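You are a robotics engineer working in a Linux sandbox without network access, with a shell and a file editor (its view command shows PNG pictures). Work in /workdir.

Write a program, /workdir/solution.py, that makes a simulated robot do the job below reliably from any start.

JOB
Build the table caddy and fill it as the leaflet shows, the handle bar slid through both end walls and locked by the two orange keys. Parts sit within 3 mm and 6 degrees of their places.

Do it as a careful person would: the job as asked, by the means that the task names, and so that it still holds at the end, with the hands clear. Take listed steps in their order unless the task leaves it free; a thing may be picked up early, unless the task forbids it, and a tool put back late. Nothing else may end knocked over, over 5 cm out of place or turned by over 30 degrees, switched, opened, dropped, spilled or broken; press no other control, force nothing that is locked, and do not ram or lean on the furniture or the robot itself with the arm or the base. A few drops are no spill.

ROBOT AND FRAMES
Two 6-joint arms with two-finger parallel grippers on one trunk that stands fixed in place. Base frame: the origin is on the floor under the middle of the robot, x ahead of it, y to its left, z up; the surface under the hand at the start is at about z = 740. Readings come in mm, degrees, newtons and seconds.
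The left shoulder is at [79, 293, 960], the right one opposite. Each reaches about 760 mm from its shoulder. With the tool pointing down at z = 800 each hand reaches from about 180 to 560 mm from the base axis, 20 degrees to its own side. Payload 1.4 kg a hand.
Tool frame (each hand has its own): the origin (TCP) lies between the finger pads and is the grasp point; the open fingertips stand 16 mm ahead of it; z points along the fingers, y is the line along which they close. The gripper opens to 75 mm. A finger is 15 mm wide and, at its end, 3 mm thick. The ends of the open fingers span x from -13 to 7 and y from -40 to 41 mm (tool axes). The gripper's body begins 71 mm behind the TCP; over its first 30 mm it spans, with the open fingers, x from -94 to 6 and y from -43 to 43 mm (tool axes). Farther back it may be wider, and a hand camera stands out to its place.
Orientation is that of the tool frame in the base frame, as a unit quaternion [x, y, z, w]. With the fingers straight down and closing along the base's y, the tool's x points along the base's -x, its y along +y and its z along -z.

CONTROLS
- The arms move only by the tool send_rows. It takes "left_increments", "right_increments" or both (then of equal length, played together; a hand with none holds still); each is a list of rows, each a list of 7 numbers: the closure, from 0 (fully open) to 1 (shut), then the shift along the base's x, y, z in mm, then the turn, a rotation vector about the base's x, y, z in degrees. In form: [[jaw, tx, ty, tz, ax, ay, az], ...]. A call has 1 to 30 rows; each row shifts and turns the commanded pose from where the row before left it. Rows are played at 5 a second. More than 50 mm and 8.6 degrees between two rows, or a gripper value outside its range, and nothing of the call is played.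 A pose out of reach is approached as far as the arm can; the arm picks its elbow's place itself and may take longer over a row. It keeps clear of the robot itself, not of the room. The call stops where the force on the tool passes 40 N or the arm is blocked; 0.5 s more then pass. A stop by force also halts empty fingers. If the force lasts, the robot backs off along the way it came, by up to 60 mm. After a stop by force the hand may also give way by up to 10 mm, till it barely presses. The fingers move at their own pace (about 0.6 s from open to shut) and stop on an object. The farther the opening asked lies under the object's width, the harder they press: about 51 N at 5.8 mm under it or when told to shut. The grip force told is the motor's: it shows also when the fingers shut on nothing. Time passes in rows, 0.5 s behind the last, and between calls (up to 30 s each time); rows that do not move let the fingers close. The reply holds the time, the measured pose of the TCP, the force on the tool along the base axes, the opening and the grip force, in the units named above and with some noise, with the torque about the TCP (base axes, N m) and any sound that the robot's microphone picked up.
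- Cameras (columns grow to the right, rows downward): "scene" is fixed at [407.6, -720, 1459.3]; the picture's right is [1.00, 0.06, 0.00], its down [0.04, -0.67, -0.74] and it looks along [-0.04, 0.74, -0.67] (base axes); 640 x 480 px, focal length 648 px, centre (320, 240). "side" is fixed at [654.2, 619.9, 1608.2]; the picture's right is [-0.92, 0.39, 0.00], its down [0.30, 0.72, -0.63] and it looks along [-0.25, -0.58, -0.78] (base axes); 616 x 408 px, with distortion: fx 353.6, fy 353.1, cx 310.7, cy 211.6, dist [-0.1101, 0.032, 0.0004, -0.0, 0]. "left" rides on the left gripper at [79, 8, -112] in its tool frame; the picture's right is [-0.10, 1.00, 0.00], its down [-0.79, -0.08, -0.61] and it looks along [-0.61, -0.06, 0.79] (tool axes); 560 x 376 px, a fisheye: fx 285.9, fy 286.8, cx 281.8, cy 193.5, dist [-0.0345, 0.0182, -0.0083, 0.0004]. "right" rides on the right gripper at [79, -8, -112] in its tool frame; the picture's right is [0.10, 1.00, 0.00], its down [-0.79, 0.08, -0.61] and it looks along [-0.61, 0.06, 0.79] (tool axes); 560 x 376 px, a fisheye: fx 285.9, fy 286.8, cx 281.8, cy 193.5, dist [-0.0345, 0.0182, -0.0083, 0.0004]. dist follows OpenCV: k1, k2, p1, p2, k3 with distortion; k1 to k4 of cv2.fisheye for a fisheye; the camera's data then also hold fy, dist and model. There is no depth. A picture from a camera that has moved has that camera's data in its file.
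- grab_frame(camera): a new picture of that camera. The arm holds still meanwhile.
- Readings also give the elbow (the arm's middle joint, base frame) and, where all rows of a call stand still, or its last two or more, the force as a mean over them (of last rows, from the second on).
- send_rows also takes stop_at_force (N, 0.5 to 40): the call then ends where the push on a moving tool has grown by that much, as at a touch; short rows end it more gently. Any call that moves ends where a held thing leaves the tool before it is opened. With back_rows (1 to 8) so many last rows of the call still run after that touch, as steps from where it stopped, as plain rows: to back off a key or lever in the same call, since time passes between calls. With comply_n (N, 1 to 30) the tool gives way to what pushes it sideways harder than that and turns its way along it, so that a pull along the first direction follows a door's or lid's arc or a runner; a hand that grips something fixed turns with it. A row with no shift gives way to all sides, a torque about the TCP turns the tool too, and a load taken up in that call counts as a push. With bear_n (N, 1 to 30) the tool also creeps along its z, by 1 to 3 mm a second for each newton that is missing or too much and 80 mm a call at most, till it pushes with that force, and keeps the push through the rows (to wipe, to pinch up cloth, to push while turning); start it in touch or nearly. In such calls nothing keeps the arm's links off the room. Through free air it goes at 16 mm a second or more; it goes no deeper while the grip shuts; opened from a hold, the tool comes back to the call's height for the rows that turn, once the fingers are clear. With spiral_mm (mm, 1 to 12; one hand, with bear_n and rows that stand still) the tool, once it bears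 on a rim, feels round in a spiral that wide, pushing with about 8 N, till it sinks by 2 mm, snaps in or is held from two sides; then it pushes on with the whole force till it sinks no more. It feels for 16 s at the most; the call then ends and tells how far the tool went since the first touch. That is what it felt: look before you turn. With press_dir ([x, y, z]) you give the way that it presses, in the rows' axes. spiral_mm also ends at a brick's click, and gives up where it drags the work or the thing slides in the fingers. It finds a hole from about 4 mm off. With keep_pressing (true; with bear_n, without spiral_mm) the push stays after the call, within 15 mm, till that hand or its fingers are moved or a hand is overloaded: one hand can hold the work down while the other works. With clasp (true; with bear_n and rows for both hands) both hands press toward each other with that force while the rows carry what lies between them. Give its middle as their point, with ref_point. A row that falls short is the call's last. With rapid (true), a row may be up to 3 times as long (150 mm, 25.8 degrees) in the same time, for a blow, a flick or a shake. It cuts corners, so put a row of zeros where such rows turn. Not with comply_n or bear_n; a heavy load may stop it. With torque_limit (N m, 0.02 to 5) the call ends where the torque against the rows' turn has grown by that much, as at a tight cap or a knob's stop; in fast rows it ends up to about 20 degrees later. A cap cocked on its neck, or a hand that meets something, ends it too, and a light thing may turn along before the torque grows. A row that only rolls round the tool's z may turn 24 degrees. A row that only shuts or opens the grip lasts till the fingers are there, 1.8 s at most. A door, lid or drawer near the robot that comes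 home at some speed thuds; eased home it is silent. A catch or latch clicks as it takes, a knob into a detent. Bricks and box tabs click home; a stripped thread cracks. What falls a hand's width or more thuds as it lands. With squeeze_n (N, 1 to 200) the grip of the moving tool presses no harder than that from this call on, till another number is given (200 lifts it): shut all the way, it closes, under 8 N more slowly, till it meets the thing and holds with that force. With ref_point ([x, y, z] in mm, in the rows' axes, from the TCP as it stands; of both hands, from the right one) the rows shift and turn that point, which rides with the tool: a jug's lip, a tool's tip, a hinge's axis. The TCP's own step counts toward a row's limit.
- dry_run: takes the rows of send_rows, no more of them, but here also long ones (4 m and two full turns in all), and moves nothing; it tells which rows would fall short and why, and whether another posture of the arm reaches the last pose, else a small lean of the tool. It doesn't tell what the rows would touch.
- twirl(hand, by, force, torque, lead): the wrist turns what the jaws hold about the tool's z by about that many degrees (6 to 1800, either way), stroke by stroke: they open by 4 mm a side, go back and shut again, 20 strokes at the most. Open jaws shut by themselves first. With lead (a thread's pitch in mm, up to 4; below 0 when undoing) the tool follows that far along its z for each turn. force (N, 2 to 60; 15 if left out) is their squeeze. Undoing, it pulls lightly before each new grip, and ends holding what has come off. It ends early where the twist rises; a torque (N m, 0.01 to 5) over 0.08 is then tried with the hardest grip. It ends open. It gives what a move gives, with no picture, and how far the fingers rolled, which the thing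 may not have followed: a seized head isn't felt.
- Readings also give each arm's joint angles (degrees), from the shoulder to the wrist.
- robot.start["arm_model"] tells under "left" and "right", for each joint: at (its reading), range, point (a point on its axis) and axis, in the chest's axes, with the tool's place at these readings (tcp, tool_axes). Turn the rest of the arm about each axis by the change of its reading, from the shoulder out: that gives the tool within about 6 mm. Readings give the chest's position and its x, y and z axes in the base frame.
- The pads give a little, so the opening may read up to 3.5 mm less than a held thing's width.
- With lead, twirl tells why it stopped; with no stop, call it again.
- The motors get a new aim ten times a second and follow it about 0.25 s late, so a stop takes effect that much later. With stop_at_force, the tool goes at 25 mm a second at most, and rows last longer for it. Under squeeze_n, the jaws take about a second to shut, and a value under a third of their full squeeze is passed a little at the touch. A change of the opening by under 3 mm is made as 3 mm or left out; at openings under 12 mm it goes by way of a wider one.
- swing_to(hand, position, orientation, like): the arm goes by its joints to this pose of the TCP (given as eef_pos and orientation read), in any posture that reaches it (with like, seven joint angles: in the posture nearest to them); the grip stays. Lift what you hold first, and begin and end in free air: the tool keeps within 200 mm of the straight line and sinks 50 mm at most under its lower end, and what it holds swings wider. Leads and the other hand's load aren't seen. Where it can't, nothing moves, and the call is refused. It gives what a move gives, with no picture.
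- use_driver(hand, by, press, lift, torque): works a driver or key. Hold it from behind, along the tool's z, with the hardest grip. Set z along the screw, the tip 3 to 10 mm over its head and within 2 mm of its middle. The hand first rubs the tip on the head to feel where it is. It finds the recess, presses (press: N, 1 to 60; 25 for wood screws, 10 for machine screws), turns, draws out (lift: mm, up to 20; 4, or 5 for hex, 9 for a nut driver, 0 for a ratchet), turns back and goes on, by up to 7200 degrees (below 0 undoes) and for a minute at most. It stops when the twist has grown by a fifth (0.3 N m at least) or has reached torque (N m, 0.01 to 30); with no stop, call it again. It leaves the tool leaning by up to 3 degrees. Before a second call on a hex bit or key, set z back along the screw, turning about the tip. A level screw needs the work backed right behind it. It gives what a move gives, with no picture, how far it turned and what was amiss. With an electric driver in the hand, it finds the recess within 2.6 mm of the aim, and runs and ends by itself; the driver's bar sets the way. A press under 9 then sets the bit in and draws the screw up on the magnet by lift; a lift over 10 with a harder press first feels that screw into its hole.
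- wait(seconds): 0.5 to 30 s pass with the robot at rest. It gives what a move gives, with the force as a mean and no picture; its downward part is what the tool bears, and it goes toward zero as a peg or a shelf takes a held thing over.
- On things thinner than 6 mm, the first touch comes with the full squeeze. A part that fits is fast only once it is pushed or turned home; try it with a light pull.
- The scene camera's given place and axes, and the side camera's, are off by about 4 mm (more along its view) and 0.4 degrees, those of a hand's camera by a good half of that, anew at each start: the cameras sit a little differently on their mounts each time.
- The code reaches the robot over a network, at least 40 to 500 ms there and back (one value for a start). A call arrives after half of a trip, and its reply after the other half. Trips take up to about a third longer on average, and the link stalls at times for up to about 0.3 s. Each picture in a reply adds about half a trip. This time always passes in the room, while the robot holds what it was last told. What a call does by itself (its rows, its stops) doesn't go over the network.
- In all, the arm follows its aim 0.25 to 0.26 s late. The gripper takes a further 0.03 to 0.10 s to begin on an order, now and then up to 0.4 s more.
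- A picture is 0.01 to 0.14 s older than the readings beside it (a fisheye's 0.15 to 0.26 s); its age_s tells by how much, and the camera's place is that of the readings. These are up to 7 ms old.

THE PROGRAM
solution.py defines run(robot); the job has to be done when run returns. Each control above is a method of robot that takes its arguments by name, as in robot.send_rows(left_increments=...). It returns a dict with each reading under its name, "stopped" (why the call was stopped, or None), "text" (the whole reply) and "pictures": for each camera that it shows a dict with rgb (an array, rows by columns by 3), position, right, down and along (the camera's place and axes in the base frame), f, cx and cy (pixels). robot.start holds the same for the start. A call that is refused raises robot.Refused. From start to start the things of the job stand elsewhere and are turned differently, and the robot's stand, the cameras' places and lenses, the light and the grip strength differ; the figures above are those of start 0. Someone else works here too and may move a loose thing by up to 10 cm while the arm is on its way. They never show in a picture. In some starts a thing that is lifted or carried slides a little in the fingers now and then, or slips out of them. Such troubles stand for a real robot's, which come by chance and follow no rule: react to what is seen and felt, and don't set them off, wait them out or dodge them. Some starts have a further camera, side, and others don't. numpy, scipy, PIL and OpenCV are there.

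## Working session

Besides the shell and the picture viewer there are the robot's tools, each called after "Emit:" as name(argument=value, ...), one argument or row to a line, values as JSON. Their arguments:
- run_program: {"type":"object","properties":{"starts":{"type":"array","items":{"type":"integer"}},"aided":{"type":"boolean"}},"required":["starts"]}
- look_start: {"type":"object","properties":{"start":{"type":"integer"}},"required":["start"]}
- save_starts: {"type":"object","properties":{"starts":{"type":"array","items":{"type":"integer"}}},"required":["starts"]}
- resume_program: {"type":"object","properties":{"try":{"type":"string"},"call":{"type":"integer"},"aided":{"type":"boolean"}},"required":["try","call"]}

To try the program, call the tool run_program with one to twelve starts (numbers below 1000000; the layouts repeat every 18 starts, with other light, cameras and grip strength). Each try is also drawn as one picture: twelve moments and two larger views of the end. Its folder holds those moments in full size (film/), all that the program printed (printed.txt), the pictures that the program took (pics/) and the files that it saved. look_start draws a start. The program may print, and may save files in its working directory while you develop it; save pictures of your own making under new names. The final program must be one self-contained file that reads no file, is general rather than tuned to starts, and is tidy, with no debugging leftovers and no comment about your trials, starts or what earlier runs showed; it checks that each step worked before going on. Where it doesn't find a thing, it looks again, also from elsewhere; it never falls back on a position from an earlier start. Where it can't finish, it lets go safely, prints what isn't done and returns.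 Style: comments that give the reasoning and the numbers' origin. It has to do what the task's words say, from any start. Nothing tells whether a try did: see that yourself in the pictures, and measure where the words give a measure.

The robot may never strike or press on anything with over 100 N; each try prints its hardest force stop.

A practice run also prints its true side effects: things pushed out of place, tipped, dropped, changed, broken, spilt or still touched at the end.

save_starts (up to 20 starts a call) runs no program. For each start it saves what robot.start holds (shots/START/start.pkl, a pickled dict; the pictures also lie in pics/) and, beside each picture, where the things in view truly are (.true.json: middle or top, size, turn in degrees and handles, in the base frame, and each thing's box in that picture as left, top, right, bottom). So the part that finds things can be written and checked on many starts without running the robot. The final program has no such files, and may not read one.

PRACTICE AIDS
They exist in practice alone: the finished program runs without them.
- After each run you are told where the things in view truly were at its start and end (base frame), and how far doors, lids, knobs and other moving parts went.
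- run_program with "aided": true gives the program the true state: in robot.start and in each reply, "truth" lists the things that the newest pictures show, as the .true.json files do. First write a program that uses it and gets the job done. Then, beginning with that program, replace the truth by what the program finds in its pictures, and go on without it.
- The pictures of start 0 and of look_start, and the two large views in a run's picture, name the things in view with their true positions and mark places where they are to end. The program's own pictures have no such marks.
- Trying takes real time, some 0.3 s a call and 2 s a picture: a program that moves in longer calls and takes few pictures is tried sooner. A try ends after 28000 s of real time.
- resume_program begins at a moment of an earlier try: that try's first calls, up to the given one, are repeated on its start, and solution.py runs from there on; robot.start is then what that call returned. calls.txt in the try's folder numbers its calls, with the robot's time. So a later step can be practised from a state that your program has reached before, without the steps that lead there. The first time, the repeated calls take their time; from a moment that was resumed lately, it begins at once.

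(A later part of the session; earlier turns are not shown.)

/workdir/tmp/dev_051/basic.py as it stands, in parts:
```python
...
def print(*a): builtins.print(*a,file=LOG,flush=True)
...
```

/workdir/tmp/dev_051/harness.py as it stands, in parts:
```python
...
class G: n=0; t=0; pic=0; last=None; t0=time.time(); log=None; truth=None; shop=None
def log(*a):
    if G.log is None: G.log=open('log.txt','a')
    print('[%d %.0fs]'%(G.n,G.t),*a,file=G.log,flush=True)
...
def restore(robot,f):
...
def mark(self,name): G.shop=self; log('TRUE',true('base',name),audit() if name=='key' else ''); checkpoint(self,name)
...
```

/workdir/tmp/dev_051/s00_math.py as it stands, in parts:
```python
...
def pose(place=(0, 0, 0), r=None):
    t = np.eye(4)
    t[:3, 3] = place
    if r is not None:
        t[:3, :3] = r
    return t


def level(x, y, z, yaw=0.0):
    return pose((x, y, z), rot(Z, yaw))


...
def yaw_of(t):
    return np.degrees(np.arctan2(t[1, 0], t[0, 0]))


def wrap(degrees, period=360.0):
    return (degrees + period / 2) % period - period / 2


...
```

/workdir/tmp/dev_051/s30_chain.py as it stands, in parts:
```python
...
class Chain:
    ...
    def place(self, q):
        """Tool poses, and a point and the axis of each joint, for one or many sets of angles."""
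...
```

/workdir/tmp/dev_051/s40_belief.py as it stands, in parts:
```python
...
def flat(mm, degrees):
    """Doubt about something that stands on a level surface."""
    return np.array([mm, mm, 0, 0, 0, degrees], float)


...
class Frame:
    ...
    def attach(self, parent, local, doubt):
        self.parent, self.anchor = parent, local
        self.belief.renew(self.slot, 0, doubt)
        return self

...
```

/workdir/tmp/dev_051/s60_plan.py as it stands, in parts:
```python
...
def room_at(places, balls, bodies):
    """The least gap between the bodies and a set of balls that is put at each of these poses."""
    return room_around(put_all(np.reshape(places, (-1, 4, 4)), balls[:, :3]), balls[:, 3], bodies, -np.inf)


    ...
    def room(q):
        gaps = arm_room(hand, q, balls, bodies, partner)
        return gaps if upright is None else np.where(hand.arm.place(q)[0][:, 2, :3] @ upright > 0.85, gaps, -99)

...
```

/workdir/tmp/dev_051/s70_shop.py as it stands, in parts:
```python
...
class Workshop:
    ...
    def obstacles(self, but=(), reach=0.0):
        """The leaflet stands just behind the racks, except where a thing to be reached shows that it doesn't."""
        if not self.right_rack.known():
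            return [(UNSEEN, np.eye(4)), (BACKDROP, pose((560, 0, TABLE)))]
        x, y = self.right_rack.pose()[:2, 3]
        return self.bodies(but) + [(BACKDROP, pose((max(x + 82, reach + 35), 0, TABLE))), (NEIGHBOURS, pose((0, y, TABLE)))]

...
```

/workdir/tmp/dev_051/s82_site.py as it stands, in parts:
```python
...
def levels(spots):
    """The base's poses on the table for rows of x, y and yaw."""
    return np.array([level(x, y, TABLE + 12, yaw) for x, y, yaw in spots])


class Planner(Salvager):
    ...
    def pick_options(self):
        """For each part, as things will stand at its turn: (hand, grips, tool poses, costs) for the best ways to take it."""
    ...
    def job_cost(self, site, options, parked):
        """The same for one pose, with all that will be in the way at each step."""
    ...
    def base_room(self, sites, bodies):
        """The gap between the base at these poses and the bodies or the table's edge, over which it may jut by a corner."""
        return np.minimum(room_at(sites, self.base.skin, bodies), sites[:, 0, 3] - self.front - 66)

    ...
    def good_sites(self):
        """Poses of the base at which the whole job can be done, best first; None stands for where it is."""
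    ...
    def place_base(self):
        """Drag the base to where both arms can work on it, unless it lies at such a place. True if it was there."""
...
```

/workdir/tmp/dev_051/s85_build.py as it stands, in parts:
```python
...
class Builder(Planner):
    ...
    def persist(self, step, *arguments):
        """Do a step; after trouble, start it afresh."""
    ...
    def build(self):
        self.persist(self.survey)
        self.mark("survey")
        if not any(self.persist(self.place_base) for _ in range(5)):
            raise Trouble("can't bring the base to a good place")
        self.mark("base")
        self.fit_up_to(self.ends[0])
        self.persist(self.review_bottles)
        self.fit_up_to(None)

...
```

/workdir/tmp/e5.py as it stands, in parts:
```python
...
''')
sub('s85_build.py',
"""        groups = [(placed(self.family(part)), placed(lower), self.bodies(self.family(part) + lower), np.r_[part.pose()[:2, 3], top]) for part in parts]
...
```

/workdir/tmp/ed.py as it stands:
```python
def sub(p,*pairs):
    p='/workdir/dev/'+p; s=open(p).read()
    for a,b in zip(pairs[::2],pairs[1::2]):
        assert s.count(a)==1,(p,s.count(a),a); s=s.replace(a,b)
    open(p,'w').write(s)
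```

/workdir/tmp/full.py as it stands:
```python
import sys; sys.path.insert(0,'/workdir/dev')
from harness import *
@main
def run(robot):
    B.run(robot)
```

View /workdir/runs/055_start71/film.png

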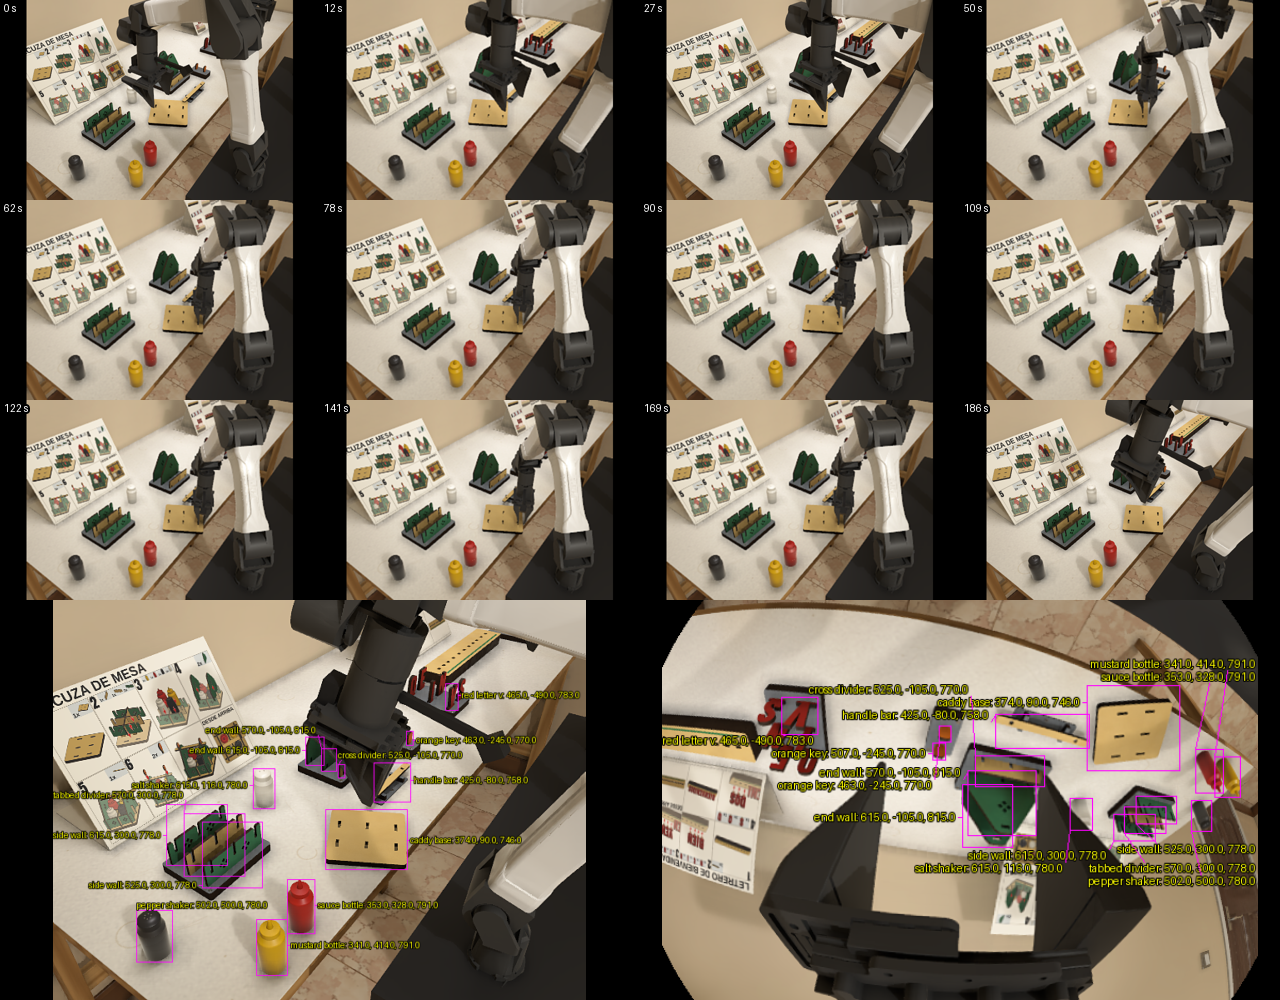

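```bash
cd /workdir; cat > tmp/j055.txt <<'EOF'
72: 451 64 746 138; 413 22 772 -43; 489 105 772 -43; 451 64 772 -43; 451 64 776 -132; 492 26 821 -133; 410 101 821 -132; 451 64 877 -42; 405 105 886 48; 498 21 886 47; 411 63 792 84; 453 24 792 -38; 450 104 803 123; 491 65 803 -91
73: 327 18 746 -105; 381 4 772 -105; 273 32 772 75; 327 18 772 75; 327 18 776 -15; 342 72 821 165; 313 -36 821 -15; 328 19 877 -105; 311 -42 886 -15; 344 80 886 -15; 347 -15 792 19; 361 39 792 -110; 294 -2 803 -94; 307 52 803 -20
EOF
python tmp/judge.py tmp/j055.txt; cat dev/s82_site.py; awk '{printf "%s:%s:%s ", $1,$2,substr($4,1,1)}' runs/055_start71/calls.txt; ls runs/055_start71/pics | grep png | tr '\n' ' '
```

```text
72 OK   13 parts, worst 1.4 mm 1 deg | salt 1.4 sauc 1.3
73 OK   13 parts, worst 1.5 mm 0 deg | hand 1.4 key 1.5 salt 1.3 pepp 1.2 sauc 1.3
from s81_salvage import *

# ---------------------------------------------------------------- a place to work


def levels(spots):
    """The base's poses on the table for rows of x, y and yaw."""
    return np.array([level(x, y, TABLE + 12, yaw) for x, y, yaw in spots])


class Planner(Salvager):
    def steps(self):
        """The parts in the leaflet's order, each with its seat in the base's axes (x along the bar).

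        Its top view has salt and pepper along one side wall, sauce and mustard behind them."""
        return (list(zip(self.walls, (level(0, y, 0) for y in (-PITCH, 0, PITCH)))) + [(self.cross, level(0, 0, 0, 90))]
                + list(zip(self.bottles, (level(x, y, 0) for y in (-28, 28) for x in (-28, 28))))
                + list(zip(self.ends, (level(x, 0, 0, 90) for x in (PITCH, -PITCH)))) + [(self.bar, level(0, 0, BAR_Z))]
                + list(zip(self.keys, (level(x, 0, BAR_Z + 3, 90) for x in (KEY_X, -KEY_X)))))

    def pick_options(self):
        """For each part, as things will stand at its turn: (hand, grips, tool poses, costs) for the best ways to take it."""
        options, gone = {}, [self.base]
        for part, _ in self.steps():
            gone.append(part)
            options[part] = []
            for hand in self.hands:
                costs, tools = pick_costs(hand, part, part.pose(), self.obstacles(gone, part.pose()[0, 3]))
                best = np.argsort(costs)[:min(20, np.isfinite(costs).sum())]
                if len(best):
                    options[part].append((hand, part.grips[best], part.pose() @ tools[best], costs[best]))
            if not options[part]:
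                raise Trouble(f"no way to take the {part.name}")
        return options

    def site_costs(self, sites, options):
        """The arms' strain over the whole job with the base at each of these poses; collisions aren't looked at."""
        total = np.zeros(len(sites))
        for part, seat in self.steps()[::-1]:
            if not part.round:
                fit = np.isfinite(total)
                total[fit] += np.min([(seat_costs(hand, part, sites[fit] @ seat, grips, None).min(2) + costs).min(1, initial=np.inf)
                                      for hand, grips, _, costs in options[part]], 0)
        return total

    def job_cost(self, site, options, parked):
        """The same for one pose, with all that will be in the way at each step."""
        total, built, gone = 0, [(BASE, site)], [self.base] + parked
        for part, seat in self.steps():
            gone.append(part)
            bodies = self.obstacles(gone, site[0, 3] + 100) + built
            totals = [np.inf]
            for hand, grips, tools, costs in options[part]:
                costs = costs + seat_costs(hand, part, site @ seat, grips, bodies).min(1)
                if part not in parked:   # the caddy may also hinder the hand that takes the part
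                    places = stations(tools, part.lift * Z, part.standoff)
                    costs += 3 * np.maximum(8 - room_at(places, hand_balls(part.opening), built).reshape(-1, 3).min(1), 0)
                totals.append(costs.min())
            total += min(totals)
            built.append((part.shape, site @ seat))
            if not np.isfinite(total):
                break
        return total

    def base_room(self, sites, bodies):
        """The gap between the base at these poses and the bodies or the table's edge, over which it may jut by a corner."""
        return np.minimum(room_at(sites, self.base.skin, bodies), sites[:, 0, 3] - self.front - 66)

    def in_the_way(self, sites, margin):
        """For each bottle and pose of the base, whether they are closer than the margin. A bottle may lie on its side."""
        axes = [put(part.pose(), np.outer((0, 35, 70), Z)) * (1, 1, 0) + (TABLE + 6) * Z for part in self.bottles]
        return np.array([room_at(np.linalg.inv(sites), np.c_[axis, np.full(3, 21)], [(BASE, np.eye(4))]) < margin for axis in axes])

    def good_sites(self):
        """Poses of the base at which the whole job can be done, best first; None stands for where it is."""
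        options, here = self.pick_options(), self.base.pose()
        fixed = self.obstacles([self.base] + self.bottles, here[0, 3] + 110)
        xs, ys = np.arange(0, 200, 18) + max(self.front + 80, 280), np.arange(-160, 220, 18)   # where the arms' reaches overlap
        spots = np.stack(np.meshgrid(xs, ys, np.arange(-90, 90, 15)), -1)
        sites = np.concatenate([[here], levels(spots.reshape(-1, 3))])
        room = self.base_room(sites, fixed)
        fit = room > np.r_[5, np.full(len(sites) - 1, 12)]
        moved = (np.arange(len(sites)) > 0)[fit]
        sites, blocked = sites[fit], self.in_the_way(sites[fit], 25) & moved
        # moving the base or a bottle has its own risks
        extra = 1.0 * moved + 1.0 * blocked.sum(0) + moved * np.exp(-room[fit] / 15)
        costs, found = self.site_costs(sites, options) + extra, []
        for i in np.argsort(costs)[:min(40, np.isfinite(costs).sum())]:
            if len(found) < 8 or costs[i] < min(cost for cost, _ in found) - 8 or not moved[i]:
                cost = self.job_cost(sites[i], options, [part for part, hit in zip(self.bottles, blocked[:, i]) if hit]) + extra[i]
                self.note("   site", sites[i, :2, 3], round(yaw_of(sites[i])), round(costs[i], 2), round(cost, 2), blocked[:, i].sum(), "" if moved[i] else "here")
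                found += [(cost, sites[i] if moved[i] else None)] * int(np.isfinite(cost))
        return [site for _, site in sorted(found, key=lambda entry: entry[0])]

    def plan_slide(self, hand, grip, goal, bodies):
        """Poses, a row apart, through which this grip can drag the base to the goal (x, y, yaw)."""
        here, balls = self.base.pose(), hand_balls(self.base.width)
        start = np.r_[here[:2, 3], yaw_of(here)]
        scale, end_room = np.array([1, 1, 1.6]), self.base_room(levels([start, goal]), bodies)   # a corner moves 1.6 mm a degree

        def free_of_all(spots):
            sites = levels(spots)
            away = np.linalg.norm((spots[:, None] - [start, goal]) * scale, axis=2)
            free = self.base_room(sites, bodies) > np.minimum(9, (end_room - 0.7 + 0.06 * np.maximum(away - 40, 0)).min(1))
            q = hand.solve(sites @ grip)
            return free & np.isfinite(strain(hand, q)) & (arm_room(hand, q, balls, bodies) > 2)

        for count in (0, 250):
            nodes = start + self.rng.random((count, 1)) * (goal - start) + self.rng.normal(0, (35, 35, 20), (count, 3))
            nodes = np.vstack([start, goal, nodes[free_of_all(nodes)] if count else nodes])
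            lengths = np.linalg.norm((nodes[:, None] - nodes) * scale, axis=2)

            def passable(first, second):
                legs = [np.linspace(nodes[i], nodes[j], int(lengths[i, j] / 7) + 3) for i, j in zip(first, second)]
                return np.logical_and.reduceat(free_of_all(np.vstack(legs)), np.cumsum([0] + [len(leg) for leg in legs[:-1]]))

            way = shortest(lengths + 20, passable)
            if way:
                return levels(np.vstack([np.linspace(nodes[i], nodes[j], int(lengths[i, j] / 7) + 3) for i, j in zip([0] + way, way)]))
        return None

    def plan_move(self, site):
        """The hand, its grip on the base and the base's way to the site; round the bottles, if that can be done."""
        base, here = self.base, self.base.pose()
        grips, own = (base.turns[:, None] @ base.grips).reshape(-1, 4, 4), np.tile(base.grip_costs, 2)
        grips, own = np.concatenate([grips, grips @ pose(r=rot(Z, 180))]), np.r_[own, own + np.tile(4 * base.grip_costs, 2)]
        nearest = wrap(yaw_of(site) - yaw_of(here), 180)
        blocking = [part for part, hit in zip(self.bottles, self.in_the_way(site[None], 25)[:, 0]) if hit]
        for gone in (blocking, self.bottles):
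            bodies, options = self.obstacles([base] + gone, here[0, 3] + 110), []
            for spin in (nearest, nearest - 180 * np.sign(nearest)):
                goal = np.r_[site[:2, 3], yaw_of(here) + spin]
                tools = levels([goal, np.r_[here[:2, 3], yaw_of(here)]])[:, None] @ grips
                for hand in self.hands:
                    costs = station_costs(hand, base, tools, 0, bodies, base.opening).sum(0) + own + abs(spin) / 90
                    options += [(cost, hand, grip, goal) for cost, grip in zip(costs, grips) if np.isfinite(cost)]
            for _, hand, grip, goal in sorted(options, key=lambda option: option[0])[:4]:
                way = self.plan_slide(hand, grip, goal, bodies)
                if way is not None:
                    return hand, grip, way
        return None

    def spare_seats(self, part, busy):
        """Free places on the table for a part, nearest first; busy: poses of the base that have to stay clear."""
        spots, corners = self.table_spots(), put(part.shape.axes, part.shape.corners)
        places = np.array([level(x, y, TABLE - corners[:, 2].min()) for x, y in spots])
        room = np.minimum(room_at(places, part.skin, self.bodies([part])), room_at(places, part.skin, [(BASE, site) for site in busy]) - 10)
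        from_work = np.minimum(np.linalg.norm(spots - busy[-1][:2, 3], axis=1), 220)
        costs = np.linalg.norm(spots - part.pose()[:2, 3], axis=1) - 2 * from_work - 4 * room
        return [Seat(None, places[i]) for i in np.argsort(costs) if room[i] > 30][:60:6]

    def set_aside(self, part, busy):
        """Stand a part on a free place on the table."""
        seats = self.spare_seats(part, busy)
        if not seats:
            raise Trouble(f"no free place for the {part.name}")
        hand, seat, _ = self.bring(part, next((seat for seat in seats if self.can_seat(part, seat)), seats[0]))
        hand.glide(seat.tool(part, 8 * Z))
        self.look(hand)
        hand.glide(seat.tool(part, -2 * Z), 2, pressed=True)
        hand.relax()
        self.release(hand, None, seat.local @ pose(seat.offset(part)[:3] * (1, 1, 0)), flat(1.5, 0))

    def drag_base(self, hand, grip, way):
        base = self.base
        self.straddle(hand, base, grip)
        held = inv(base.pose()) @ hand.pose()
        # the fingers will draw the web between them
        held = shifted(grip, (held[:3, 3] - grip[:3, 3]) * (1, 0, 1) - 1.6 * np.sign(grip[1, 3]) * Y)
        hand.shut()
        self.note("   shut", hand.opening)
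        if hand.holds(base.width):
            hand.trace(way @ held, pressed=True)
            self.note("   dragged", hand.opening)
        place = hand.pose() @ inv(held)
        hand.relax()
        hand.open(base.width + 2)
        base.attach(None, level(*place[:2, 3], TABLE + 12, yaw_of(place)), flat(3, 3))
        hand.glide(shifted(hand.pose(), 35 * Z), 4)
        if self.look(hand).support.get(base, 1) < SEEN:
            self.recover(base)

    def place_base(self):
        """Drag the base to where both arms can work on it, unless it lies at such a place. True if it was there."""
        for part in self.bottles:
            if self.holder(part):
                self.set_aside(part, [self.base.pose()])
        for site in self.good_sites():
            if site is None:
                return True
            move = self.plan_move(site)
            if move is None:
                continue
            hand, grip, way = move
            self.note("move base", hand.side, grip[:3, 3], grip[:3, 0], way[-1][:2, 3], yaw_of(way[-1]), len(way))
            swept, balls = hand.solve(way[::3] @ grip), hand_balls(self.base.opening)
            for part, near, nearer in zip(self.bottles, self.in_the_way(way[-1:], 25), self.in_the_way(way, 4)):
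                if near.any() or nearer.any() or arm_room(hand, swept, balls, [(part.shape, part.pose())]).min() < 2:
                    self.set_aside(part, list(way[::-5][::-1]))
            if self.reach_for(hand, self.base, grip, self.base.opening, True):
                self.drag_base(hand, grip, way)
            return False
        raise Trouble("no place on the table suits the job")
1:2.7:s 2:3.8:w 3:3.9:g 4:7.2:s 5:8.3:w 6:8.4:g 7:11.2:s 8:12.3:w 9:12.5:g 10:16.5:s 11:17.6:w 12:17.8:g 13:20.6:s 14:21.7:w 15:21.9:g 16:24.3:s 17:25.4:w 18:25.5:g 19:26.8:w 20:27.0:g 21:44.9:s 22:48.8:s 23:50.0:w 24:50.1:g 25:52.0:s 26:53.1:s 27:54.2:w 28:54.3:g 29:56.4:s 30:58.1:s 31:61.3:s 32:62.4:s 33:63.4:s 34:66.6:s 35:67.8:w 36:67.9:g 37:72.8:s 38:74.3:s 39:75.4:w 40:75.6:g 41:77.3:s 42:78.3:s 43:79.5:w 44:79.6:g 45:81.7:s 46:83.3:s 47:84.8:s 48:85.8:s 49:86.9:s 50:90.2:s 51:91.3:w 52:91.4:g 53:96.7:s 54:98.2:s 55:99.3:w 56:99.5:g 57:101.2:s 58:102.3:s 59:103.4:w 60:103.6:g 61:104.9:s 62:105.9:s 63:107.0:s 64:109.0:s 65:110.1:s 66:111.1:s 67:112.2:s 68:113.3:w 69:113.5:g 70:115.0:s 71:116.0:s 72:117.9:s 73:119.5:s 74:120.9:s 75:122.0:s 76:123.0:s 77:126.3:s 78:127.4:w 79:127.6:g 80:132.8:s 81:134.3:s 82:135.4:w 83:135.6:g 84:137.5:s 85:138.6:s 86:139.6:s 87:140.9:w 88:141.0:g 89:142.4:s 90:144.2:s 91:145.8:s 92:147.3:s 93:148.3:s 94:149.4:s 95:152.6:s 96:153.7:w 97:153.9:g 98:159.5:s 99:161.0:s 100:162.2:w 101:162.3:g 102:164.0:s 103:165.2:w 104:165.3:g 105:167.4:s 106:169.1:s 107:170.6:s 108:171.6:s 109:172.7:s 110:175.9:s 111:177.0:w 112:177.2:g 113:178.6:s 114:179.7:s 115:183.7:s 116:185.6:s 000_left.png 000_right.png 000_scene.png 000_side.png 003_left.png 007_left.png 011_left.png 015_right.png 018_right.png 022_right.png 024_scene.png 030_left.png 034_left.png 045_left.png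 050_left.png 055_left.png 065_left.png 070_left.png 075_left.png 085_left.png 097_left.png 102_left.png 108_left.png 118_left.png 123_left.png 126_left.png 135_left.png 
```

```bash
cd /workdir; cat > solution.py <<'EOF'
import sys; sys.path.insert(0,'/workdir/dev')
from harness import *
@main
def run(robot):
    b=Builder(robot); G.shop=b
    b.persist(b.survey); b.mark('survey'); log('front',b.front)
    for _ in range(5):
        ok=b.persist(b.place_base); log('base',b.base.pose()[:2,3],yaw_of(b.base.pose()),ok); b.mark('base')
        if ok: break
EOF
```

```text
(no output)
```

Emit:
run_program(
  starts=[71],
)

```text
start 71: the program ran to its end; ended at 75 s after 40 calls; force stops 0; side effects: none; picture: runs/056_start71/film.png
truly, at the start (base frame, mm): caddy base middle [442.0, 91.0, 746.0], turned 120.0 degrees; side wall middle [525.0, 300.0, 778.0], turned -90.0 degrees; side wall middle [615.0, 300.0, 778.0], turned -90.0 degrees; tabbed divider middle [570.0, 300.0, 778.0], turned -90.0 degrees; cross divider middle [525.0, -105.0, 770.0], turned -90.0 degrees; end wall middle [570.0, -105.0, 815.0], turned -90.0 degrees; end wall middle [615.0, -105.0, 815.0], turned -90.0 degrees; handle bar middle [425.0, -80.0, 758.0], turned -90.0 degrees; orange key middle [463.0, -245.0, 770.0], turned -90.0 degrees; orange key middle [507.0, -245.0, 770.0], turned -90.0 degrees; salt shaker middle [615.0, 116.0, 780.0], turned 86.0 degrees; pepper shaker middle [502.0, 500.0, 780.0], turned -168.0 degrees; sauce bottle middle [353.0, 328.0, 791.0], turned 92.0 degrees; mustard bottle middle [341.0, 414.0, 791.0], turned 169.0 degrees; red letter v middle [465.0, -490.0, 783.0], turned -90.0 degrees; red letter s middle [465.0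, -550.0, 783.0], turned -90.0 degrees
truly, at the end (base frame, mm): caddy base middle [380.0, 92.0, 746.0], turned 120.0 degrees; side wall middle [525.0, 300.0, 778.0], turned -90.0 degrees; side wall middle [615.0, 300.0, 778.0], turned -90.0 degrees; tabbed divider middle [570.0, 300.0, 778.0], turned -90.0 degrees; cross divider middle [525.0, -105.0, 770.0], turned -90.0 degrees; end wall middle [570.0, -105.0, 815.0], turned -90.0 degrees; end wall middle [615.0, -105.0, 815.0], turned -90.0 degrees; handle bar middle [425.0, -80.0, 758.0], turned -90.0 degrees; orange key middle [463.0, -245.0, 770.0], turned -90.0 degrees; orange key middle [507.0, -245.0, 770.0], turned -90.0 degrees; salt shaker middle [615.0, 116.0, 780.0], turned 86.0 degrees; pepper shaker middle [502.0, 500.0, 780.0], turned -168.0 degrees; sauce bottle middle [353.0, 328.0, 791.0], turned 92.0 degrees; mustard bottle middle [341.0, 414.0, 791.0], turned 169.0 degrees; red letter v middle [465.0, -490.0, 783.0], turned -90.0 degrees
```

```bash
cd /workdir; cp tmp/final_051.py solution.py; grep -v "guess\|borne" runs/056_start71/log.txt | cut -c1-190; ls runs/056_start71/ck
```

```text
[20 27s]    slots [109.35   0.  ]
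[20 27s] TRUE  
[20 27s] CHECKPOINT 20 survey
[20 27s] front 295.0
[20 27s]    site [375.  92.] -45 19.82 26.3 0 
[20 27s]    site [375.  92.] -60 19.9 25.8 0 
[20 27s]    site [375. 110.] -45 20.05 26.45 0 
[20 27s]    site [375. 110.] -30 20.11 26.27 0 
[20 27s]    site [375. 110.] -60 20.15 26.37 0 
[20 27s]    site [393. 110.] -45 20.22 26.64 0 
[20 27s]    site [375. 110.] -15 20.24 27.01 0 
[20 27s]    site [393. 128.] -45 20.26 26.53 0 
[20 27s] move base left [-26.  -68.7  12. ] [-1.  0.  0.] [375.  92.] -59.99999999999999 12
[20 27s] base left [-26.  -68.7  12. ] [ 0.  0. -1.]
[24 52s]    slots [15.  0.]
[24 52s]   look l leftra:100 rightr:93 base:88 saltsh:58 handle:75 
[29 58s]    slots [15.  0.]
[29 58s]   look l rightr:94 base:92 saltsh:65 handle:100 endwal:91 
[33 63s] pinch (array([-1.21,  0.02, -0.3 ]), array([-0.01,  0.31,  0.02]))
[34 65s]    shut 15.1
[35 68s]    dragged 15.1
[40 75s]    slots [15.  0.]
[40 75s]   look l rightr:97 endwal:94 endwal:85 saltsh:80 base:88 
[40 75s] base [380.32  91.35] -60.3382583838973 False
[40 75s] TRUE  
[40 75s] CHECKPOINT 40 base
[40 75s]    site [380.32  91.35] -60 18.65 24.18 0 here
[40 75s]    site [375.  92.] -45 19.94 26.39 0 
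[40 75s]    site [375.  92.] -60 20.01 25.95 0 
[40 75s]    site [375. 110.] -45 20.16 26.54 0 
[40 75s]    site [375. 110.] -30 20.22 26.35 0 
[40 75s]    site [375. 110.] -60 20.27 26.54 0 
[40 75s]    site [393. 110.] -45 20.32 26.72 0 
[40 75s]    site [375. 110.] -15 20.34 27.17 0 
[40 75s] base [380.32  91.35] -60.3382583838973 True
[40 75s] TRUE  
[40 75s] CHECKPOINT 40 base
[40 75s] real 66 s
20.pk
40.pk
```

```bash
cd /workdir; export OMP_NUM_THREADS=1; cat > tmp/hb.py <<'EOF'
import sys; sys.path[:0]=['/workdir/dev']
from harness import *
w=restore(None,'runs/056_start71/ck/40.pk')
Workshop.note=lambda s,*a: None
opt=w.pick_options()
print('bar',w.bar.pose()[:3,3],yaw_of(w.bar.pose()),'rack',w.right_rack.pose()[:3,3],w.left_rack.pose()[:3,3],'front',w.front)
for y in (84,87,90,93,96):
    row=[]
    for x in (364,368,372,374,376,380,384):
        s=levels([(x,y,-60)]); fixed=w.obstacles([w.base]+w.bottles,x+110)
        r=w.base_room(s,fixed)[0]; r2=room_at(s,w.base.skin,fixed)[0]
        row.append('%4.1f/%4.1f:%5.1f'%(r,r2,w.job_cost(s[0],opt,[])))
    print(y,' | '.join(row))
EOF
python tmp/hb.py; python tmp/mont.py tmp/m.png 3 0.8 runs/055_start71/pics/{045,065,085,102,118,135}_left.png
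```

```text
bar [425.33 -80.45 758.  ] -89.84360448722107 rack [ 571.17 -105.6   758.  ] [569.5  299.62 758.  ] front 295.0
84  3.0/18.6: 36.6 |  7.0/16.8: 36.7 | 11.0/15.6: 28.6 | 13.0/15.0: 24.6 | 13.7/13.7: 24.3 | 11.4/11.4: 24.1 |  9.9/ 9.9: 24.5
87  3.0/21.0: 36.6 |  7.0/19.4: 36.7 | 11.0/18.2: 28.6 | 13.0/16.9: 24.6 | 15.0/15.7: 24.4 | 13.7/13.7: 24.2 | 12.3/12.3: 24.9
90  3.0/23.5: 36.7 |  7.0/22.0: 36.7 | 11.0/20.2: 28.7 | 13.0/19.0: 24.7 | 15.0/17.9: 24.4 | 16.1/16.1: 24.2 | 14.9/14.9: 25.2
93  3.0/26.1: 36.7 |  7.0/24.8: 36.8 | 11.0/22.4: 28.7 | 13.0/21.3: 24.7 | 15.0/20.3: 24.5 | 18.6/18.6: 24.3 | 17.4/17.4: 25.2
96  3.0/28.8: 36.8 |  7.0/27.0: 36.8 | 11.0/24.7: 28.8 | 13.0/23.7: 24.8 | 15.0/22.7: 24.5 | 19.0/21.2: 24.4 | 19.4/19.4: 25.3
```

View /workdir/tmp/m.png

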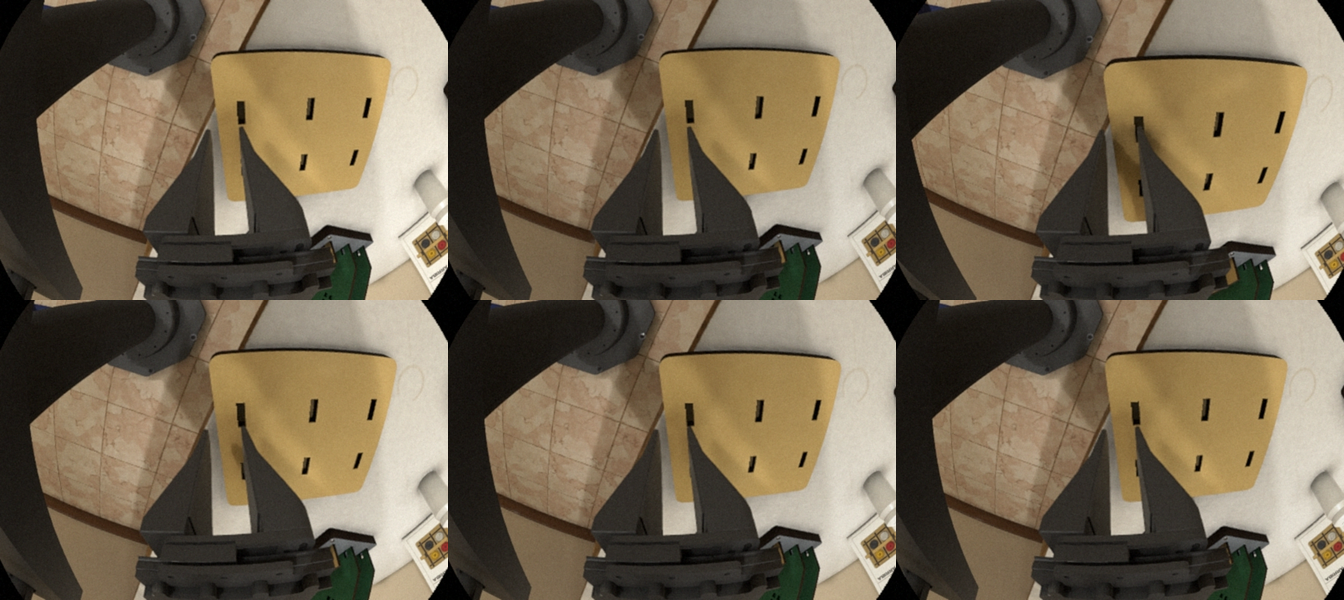

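```bash
cd /workdir; export OMP_NUM_THREADS=1; cat > tmp/e9.py <<'EOF'
import sys; sys.path.insert(0,'tmp')
from ed import sub
sub('s82_site.py',
'''    def good_sites(self):
        """Poses of the base at which the whole job can be done, best first; None stands for where it is."""
''',
'''    def good_sites(self, reluctance):
        """Poses of the base at which the whole job can be done, best first. None stands for where it is; all others cost `reluctance`."""
''',
'''        spots = np.stack(np.meshgrid(xs, ys, np.arange(-90, 90, 15)), -1)
        sites = np.concatenate([[here], levels(spots.reshape(-1, 3))])
''',
'''        spots = np.stack(np.meshgrid(xs, ys, np.arange(-90, 90, 15)), -1).reshape(-1, 3)
        # The arm gives way, so a drag ends some 5 mm off its aim, and a very short one would gain nothing.
        worth = (np.linalg.norm(spots[:, :2] - here[:2, 3], axis=1) > 12) | (np.abs(wrap(spots[:, 2] - yaw_of(here), 180)) > 8)
        sites = np.concatenate([[here], levels(spots[worth])])
''',
'''        # moving the base or a bottle has its own risks
        extra = 1.0 * moved + 1.0 * blocked.sum(0) + moved * np.exp(-room[fit] / 15)
''',
'''        extra = moved * (reluctance + np.exp(-room[fit] / 15)) + blocked.sum(0)   # moving a bottle has its own risks
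''',
'''    def place_base(self):
        """Drag the base to where both arms can work on it, unless it lies at such a place. True if it was there."""
''',
'''    def place_base(self, reluctance):
        """Drag the base to where both arms can work on it, unless it lies at such a place. True if it was there."""
''',
'''        for site in self.good_sites():
''',
'''        for site in self.good_sites(reluctance):
''')
sub('s85_build.py',
'''        if not any(self.persist(self.place_base) for _ in range(5)):
''',
'''        # Each further drag has to gain more, until any place will do at which the job is possible.
        if not any(self.persist(self.place_base, reluctance) for reluctance in (1, 1.5, 3, 6, 20, 100)):
''')
EOF
python tmp/e9.py; grep -n "place_base\|good_sites" tmp/fake.py tmp/fk*.py tmp/drops*.py | head; python tmp/build.py
cat > tmp/hb.py <<'EOF'
import sys; sys.path[:0]=['/workdir/dev']
from harness import *
w=restore(None,'runs/056_start71/ck/40.pk')
Workshop.note=lambda s,*a: None
for x in (372,368,364):
    w.base.attach(None,level(x,90,752,-60),flat(.5,.3))
    for r in (1.5,3,20):
        t=time.time(); print(x,r,['here' if s is None else (*s[:2,3].round().astype(int).tolist(),round(yaw_of(s))) for s in w.good_sites(r)[:4]],round(time.time()-t))
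EOF
python tmp/hb.py
```

```text
tmp/fk2.py:7:while not w.place_base(): pass
tmp/fk3.py:11:    while not w.place_base(): pass
used once: ['run']
2858 lines; longest 140 ; over 140: 0
372 1.5 [(375, 110, -30), (375, 92, -45), (375, 110, -60), (375, 110, -45)] 5
372 3 [(375, 110, -30), (375, 92, -45), (375, 110, -60), (375, 110, -45)] 5
372 20 ['here', (375, 110, -30), (375, 92, -45), (375, 110, -60)] 5
368 1.5 [(375, 110, -30), (375, 92, -45), (375, 110, -60), (375, 110, -45)] 5
368 3 [(375, 110, -30), (375, 92, -45), (375, 110, -60), (375, 110, -45)] 4
368 20 ['here', (375, 110, -30), (375, 92, -45), (375, 110, -60)] 4
364 1.5 [(375, 110, -30), (375, 92, -45), (375, 128, -30), (375, 110, -60)] 5
364 3 [(375, 110, -30), (375, 92, -45), (375, 128, -30), (375, 110, -60)] 5
364 20 [(375, 110, -30), (375, 92, -45), (375, 128, -30), (375, 110, -60)] 5
```

```bash
cd /workdir; sed -i 's/w.place_base()/w.place_base(1)/' tmp/fk2.py tmp/fk3.py; cp tmp/full.py solution.py; cat tmp/sum.py
```

```text
"""short summary of run logs: python tmp/sum.py runs/027*"""
import sys,re
for d in sys.argv[1:]:
    L=open(d+'/log.txt').read().split('\n'); print('==',d); gates=0; line=''
    for l in L:
        if ' gate ' in l: gates+=1
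        m=re.match(r'\[(\d+) (\d+)s\] CHECKPOINT \d+ (.*)',l)
        if m: line+='%s@%s(%d) '%(m[3][:5],m[1],gates); gates=0
        if re.search('TROUBLE|STOPPED|SLID|review|Error|Trouble|real |sound|hear|reach|refit|move base|pushed|LOST',l): print('  ',l[:150])
        if 'TRUE' in l and 'handle' in l and '; ' in l: last=l
    print('  ',line)
```

Emit:
run_program(
  starts=[89,74,75,76],
)

```text
start 89: the program ran to its end; ended at 1086 s after 677 calls; force stops 0; side effects: none; picture: runs/057_start89/film.png
truly, at the start (base frame, mm): caddy base middle [442.0, 91.0, 746.0], turned 120.0 degrees; side wall middle [525.0, 300.0, 778.0], turned -90.0 degrees; side wall middle [615.0, 300.0, 778.0], turned -90.0 degrees; tabbed divider middle [570.0, 300.0, 778.0], turned -90.0 degrees; cross divider middle [525.0, -105.0, 770.0], turned -90.0 degrees; end wall middle [570.0, -105.0, 815.0], turned -90.0 degrees; end wall middle [615.0, -105.0, 815.0], turned -90.0 degrees; handle bar middle [425.0, -80.0, 758.0], turned -90.0 degrees; orange key middle [463.0, -245.0, 770.0], turned -90.0 degrees; orange key middle [507.0, -245.0, 770.0], turned -90.0 degrees; salt shaker middle [615.0, 115.0, 780.0], turned 86.0 degrees; pepper shaker middle [503.0, 500.0, 780.0], turned -168.0 degrees; sauce bottle middle [353.0, 328.0, 791.0], turned 92.0 degrees; mustard bottle middle [341.0, 413.0, 791.0], turned 169.0 degrees
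truly, at the end (base frame, mm): caddy base middle [380.0, 92.0, 746.0], turned 120.0 degrees; side wall middle [331.0, 64.0, 772.0], turned 120.0 degrees; side wall middle [428.0, 120.0, 772.0], turned 120.0 degrees; tabbed divider middle [380.0, 92.0, 772.0], turned 120.0 degrees; cross divider middle [380.0, 92.0, 776.0], turned -150.0 degrees; end wall middle [407.0, 43.0, 821.0], turned 30.0 degrees; end wall middle [352.0, 141.0, 821.0], turned -150.0 degrees; handle bar middle [380.0, 92.0, 877.0], turned -60.0 degrees; orange key middle [411.0, 38.0, 886.0], turned 29.0 degrees; orange key middle [349.0, 147.0, 886.0], turned 30.0 degrees; salt shaker middle [342.0, 101.0, 792.0], turned 13.0 degrees; pepper shaker middle [369.0, 53.0, 792.0], turned 132.0 degrees; sauce bottle middle [391.0, 131.0, 803.0], turned 167.0 degrees; mustard bottle middle [418.0, 82.0, 803.0], turned 123.0 degrees; red letter v middle [465.0, -490.0, 783.0], turned -90.0 degrees
The caddy is built and filled.

start 74: the program ran to its end; ended at 1255 s after 742 calls; force stops 0; side effects: none; picture: runs/057_start74/film.png
truly, at the start (base frame, mm): caddy base middle [353.0, 31.0, 746.0], turned 130.0 degrees; side wall middle [475.0, 250.0, 778.0], turned -90.0 degrees; side wall middle [565.0, 250.0, 778.0], turned -90.0 degrees; tabbed divider middle [520.0, 250.0, 778.0], turned -90.0 degrees; cross divider middle [475.0, -155.0, 770.0], turned -90.0 degrees; end wall middle [520.0, -155.0, 815.0], turned -90.0 degrees; end wall middle [565.0, -155.0, 815.0], turned -90.0 degrees; handle bar middle [375.0, -130.0, 758.0], turned -90.0 degrees; orange key middle [413.0, -295.0, 770.0], turned -90.0 degrees; orange key middle [457.0, -295.0, 770.0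], turned -90.0 degrees; salt shaker middle [546.0, 405.0, 780.0], turned 41.0 degrees; pepper shaker middle [622.0, 245.0, 780.0], turned 137.0 degrees; sauce bottle middle [357.0, 231.0, 791.0], turned 12.0 degrees; mustard bottle middle [398.0, 323.0, 791.0], turned -6.0 degrees; leaflet middle [708.0, -44.0, 873.0], turned -83.0 degrees
truly, at the end (base frame, mm): caddy base middle [327.0, 31.0, 746.0], turned -151.0 degrees; side wall middle [300.0, 80.0, 772.0], turned 29.0 degrees; side wall middle [354.0, -18.0, 772.0], turned 29.0 degrees; tabbed divider middle [327.0, 31.0, 772.0], turned 29.0 degrees; cross divider middle [327.0, 31.0, 776.0], turned -61.0 degrees; end wall middle [375.0, 59.0, 821.0], turned -61.0 degrees; end wall middle [278.0, 4.0, 821.0], turned -61.0 degrees; handle bar middle [327.0, 31.0, 877.0], turned 30.0 degrees; orange key middle [381.0, 63.0, 886.0], turned 120.0 degrees; orange key middle [272.0, 0.0, 886.0], turned 120.0 degrees; salt shaker middle [315.0, -7.0, 792.0], turned -5.0 degrees; pepper shaker middle [364.0, 20.0, 792.0], turned 151.0 degrees; sauce bottle middle [287.0, 41.0, 803.0], turned -34.0 degrees; mustard bottle middle [337.0, 69.0, 803.0], turned -22.0 degrees; red letter v middle [415.0, -540.0, 783.0], turned -90.0 degrees
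The caddy is built and filled.

start 75: the program ran to its end; ended at 1292 s after 696 calls; force stops 0; side effects: none; picture: runs/057_start75/film.png
truly, at the start (base frame, mm): caddy base middle [480.0, 111.0, 746.0], turned -34.0 degrees; side wall middle [525.0, 300.0, 778.0], turned -90.0 degrees; side wall middle [615.0, 300.0, 778.0], turned -90.0 degrees; tabbed divider middle [570.0, 300.0, 778.0], turned -90.0 degrees; cross divider middle [525.0, -105.0, 770.0], turned -90.0 degrees; end wall middle [570.0, -105.0, 815.0], turned -90.0 degrees; end wall middle [615.0, -105.0, 815.0], turned -90.0 degrees; handle bar middle [425.0, -80.0, 758.0], turned -90.0 degrees; orange key middle [463.0, -245.0, 770.0], turned -90.0 degrees; orange key middle [507.0, -245.0, 770.0], turned -90.0 degrees; salt shaker middle [653.0, 84.0, 780.0], turned 158.0 degrees; pepper shaker middle [417.0, 509.0, 780.0], turned 44.0 degrees; sauce bottle middle [628.0, 473.0, 791.0], turned -154.0 degrees; mustard bottle middle [433.0, 304.0, 791.0], turned -62.0 degrees; red letter v middle [465.0, -490.0, 783.0], turned -90.0 degrees; red letter s middle [465.0, -550.0, 783.0], turned -90.0 degrees
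truly, at the end (base frame, mm): caddy base middle [378.0, 94.0, 746.0], turned -59.0 degrees; side wall middle [330.0, 65.0, 772.0], turned -59.0 degrees; side wall middle [426.0, 123.0, 772.0], turned -59.0 degrees; tabbed divider middle [378.0, 94.0, 772.0], turned -59.0 degrees; cross divider middle [378.0, 94.0, 776.0], turned -149.0 degrees; end wall middle [407.0, 46.0, 821.0], turned -149.0 degrees; end wall middle [350.0, 142.0, 821.0], turned -149.0 degrees; handle bar middle [378.0, 93.0, 877.0], turned -59.0 degrees; orange key middle [410.0, 40.0, 886.0], turned 31.0 degrees; orange key middle [346.0, 147.0, 886.0], turned 31.0 degrees; salt shaker middle [339.0, 102.0, 792.0], turned 82.0 degrees; pepper shaker middle [368.0, 55.0, 792.0], turned -1.0 degrees; sauce bottle middle [388.0, 131.0, 803.0], turned -137.0 degrees; mustard bottle middle [417.0, 84.0, 803.0], turned -61.0 degrees; red letter v middle [465.0, -490.0, 783.0], turned -90.0 degrees
The caddy is built and filled.

start 76: the program ran to its end; ended at 1146 s after 743 calls; force stops 0; side effects: none; picture: runs/057_start76/film.png
truly, at the start (base frame, mm): caddy base middle [339.0, 6.0, 746.0], turned 180.0 degrees; side wall middle [425.0, 200.0, 778.0], turned -90.0 degrees; side wall middle [515.0, 200.0, 778.0], turned -90.0 degrees; tabbed divider middle [470.0, 200.0, 778.0], turned -90.0 degrees; cross divider middle [425.0, -205.0, 770.0], turned -90.0 degrees; end wall middle [470.0, -205.0, 815.0], turned -90.0 degrees; end wall middle [515.0, -205.0, 815.0], turned -90.0 degrees; handle bar middle [325.0, -180.0, 758.0], turned -90.0 degrees; orange key middle [363.0, -345.0, 770.0], turned -90.0 degrees; orange key middle [407.0, -345.0,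 770.0], turned -90.0 degrees; salt shaker middle [255.0, 154.0, 780.0], turned 157.0 degrees; pepper shaker middle [354.0, 388.0, 780.0], turned 112.0 degrees; sauce bottle middle [256.0, 274.0, 791.0], turned 112.0 degrees; mustard bottle middle [429.0, 376.0, 791.0], turned -60.0 degrees; red letter v middle [365.0, -590.0, 783.0], turned -90.0 degrees; red letter i middle [425.0, -590.0, 783.0], turned -90.0 degrees
truly, at the end (base frame, mm): caddy base middle [338.0, 8.0, 746.0], turned 180.0 degrees; side wall middle [338.0, 64.0, 772.0], turned 0.0 degrees; side wall middle [338.0, -48.0, 772.0], turned 0.0 degrees; tabbed divider middle [338.0, 8.0, 772.0], turned 0.0 degrees; cross divider middle [338.0, 8.0, 776.0], turned -90.0 degrees; end wall middle [282.0, 8.0, 821.0], turned -90.0 degrees; end wall middle [394.0, 8.0, 821.0], turned -90.0 degrees; handle bar middle [337.0, 8.0, 877.0], turned -180.0 degrees; orange key middle [400.0, 8.0, 886.0], turned 90.0 degrees; orange key middle [275.0, 7.0, 886.0], turned 90.0 degrees; salt shaker middle [365.0, 35.0, 792.0], turned -98.0 degrees; pepper shaker middle [310.0, 36.0, 792.0], turned 127.0 degrees; sauce bottle middle [365.0, -19.0, 803.0], turned -23.0 degrees; mustard bottle middle [309.0, -21.0, 803.0], turned -137.0 degrees; red letter v middle [365.0, -590.0, 783.0], turned -90.0 degrees
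The caddy is built and filled.
```

```bash
cd /workdir; cat > tmp/j057.txt <<'EOF'
89: 380 92 746 120; 331 64 772 120; 428 120 772 120; 380 92 772 120; 380 92 776 -150; 407 43 821 30; 352 141 821 -150; 380 92 877 -60; 411 38 886 29; 349 147 886 30; 342 101 792 13; 369 53 792 132; 391 131 803 167; 418 82 803 123
74: 327 31 746 -151; 300 80 772 29; 354 -18 772 29; 327 31 772 29; 327 31 776 -61; 375 59 821 -61; 278 4 821 -61; 327 31 877 30; 381 63 886 120; 272 0 886 120; 315 -7 792 -5; 364 20 792 151; 287 41 803 -34; 337 69 803 -22
75: 378 94 746 -59; 330 65 772 -59; 426 123 772 -59; 378 94 772 -59; 378 94 776 -149; 407 46 821 -149; 350 142 821 -149; 378 93 877 -59; 410 40 886 31; 346 147 886 31; 339 102 792 82; 368 55 792 -1; 388 131 803 -137; 417 84 803 -61
76: 338 8 746 180; 338 64 772 0; 338 -48 772 0; 338 8 772 0; 338 8 776 -90; 282 8 821 -90; 394 8 821 -90; 337 8 877 -180; 400 8 886 90; 275 7 886 90; 365 35 792 -98; 310 36 792 127; 365 -19 803 -23; 309 -21 803 -137
EOF
python tmp/judge.py tmp/j057.txt; python tmp/sum.py runs/057* | grep -v "review\|pushed" | cut -c1-230
```

```text
89 OK   13 parts, worst 1.3 mm 1 deg | salt 1.3 sauc 1.2
74 OK   13 parts, worst 2.1 mm 1 deg | end 1.3 key 1.8 sauc 2.1
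75 OK   13 parts, worst 1.7 mm 0 deg | salt 1.7 sauc 1.5
76 OK   13 parts, worst 1.4 mm 0 deg | salt 1.4 sauc 1.4 must 1.4
== runs/057_start74
   [20 27s] move base left [-26.  -68.7  12. ] [-1.  0.  0.] [330.  38.] 30.00000000000001 24
   [193 374s]    SLID [ 1.99  0.09  0.64  0.04 -0.02 -0.02]
   [742 1254s] real 1561 s
   surve@20(0) base@36(0) side @71(1) tabbe@103(1) side @134(1) cross@177(2) salt @221(1) peppe@266(1) sauce@357(1) musta@400(1) sauce@448(0) end w@493(2) end w@535(2) handl@629(3) key@682(1) key@738(2) 
== runs/057_start75
   [20 32s] move base left [-26.  -68.7  12. ] [-1.  0.  0.] [375.  92.] -59.99999999999999 23
   [82 174s]    SLID [ 1.29 -0.   -1.8  -0.04  0.31 -0.03]
   [194 381s]    SLID [ 2.68 -0.14  0.21 -0.04 -0.55 -0.01]
   [291 566s]    SLID [-2.2  -0.03  0.71  0.36 -0.63  0.1 ]
   [440 859s]    SLID [ 0.71 -0.06  2.32 -0.07  0.34  0.17]
   [696 1292s] real 1645 s
   surve@20(0) base@35(0) side @65(1) tabbe@96(1) side @128(1) cross@170(2) salt @234(1) peppe@274(1) sauce@315(1) musta@355(1) end w@411(2) end w@469(2) handl@564(3) key@611(1) key@692(2) 
== runs/057_start76
   [192 332s]    SLID [ 0.64 -0.04  1.91 -0.19 -0.42  0.01]
   [275 451s]    SLID [ 1.59  0.2  -0.21  0.07  0.46 -0.12]
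   [438 681s] TROUBLE the mustard bottle doesn't sit at its place
   [743 1146s] real 1465 s
   surve@20(0) base@20(0) side @64(2) tabbe@94(1) side @131(1) cross@175(2) salt @257(1) peppe@300(1) sauce@340(1) musta@466(1) end w@510(2) end w@555(2) handl@637(2) key@694(1) key@739(1) 
== runs/057_start89
   [20 24s] move base left [-26.  -68.7  12. ] [-1.  0.  0.] [381.  92.] -59.99999999999999 12
   [161 277s]    SLID [ 0.33  0.03 -1.66  0.06  0.11 -0.05]
   [206 346s]    SLID [-2.63 -0.06 -1.43  0.1  -0.15  0.06]
   [404 657s]    SLID [-0.16 -0.14  2.03 -0.19 -0.51 -0.04]
   [473 767s]    SLID [-0.57  0.08 11.51  0.08 -2.47 -0.05]
   [677 1086s] real 1412 s
   surve@20(0) base@36(0) side @68(1) tabbe@101(1) side @143(2) cross@186(2) salt @235(1) peppe@278(1) sauce@339(1) musta@379(1) end w@429(2) end w@499(2) handl@582(2) key@622(1) key@673(1) 
```

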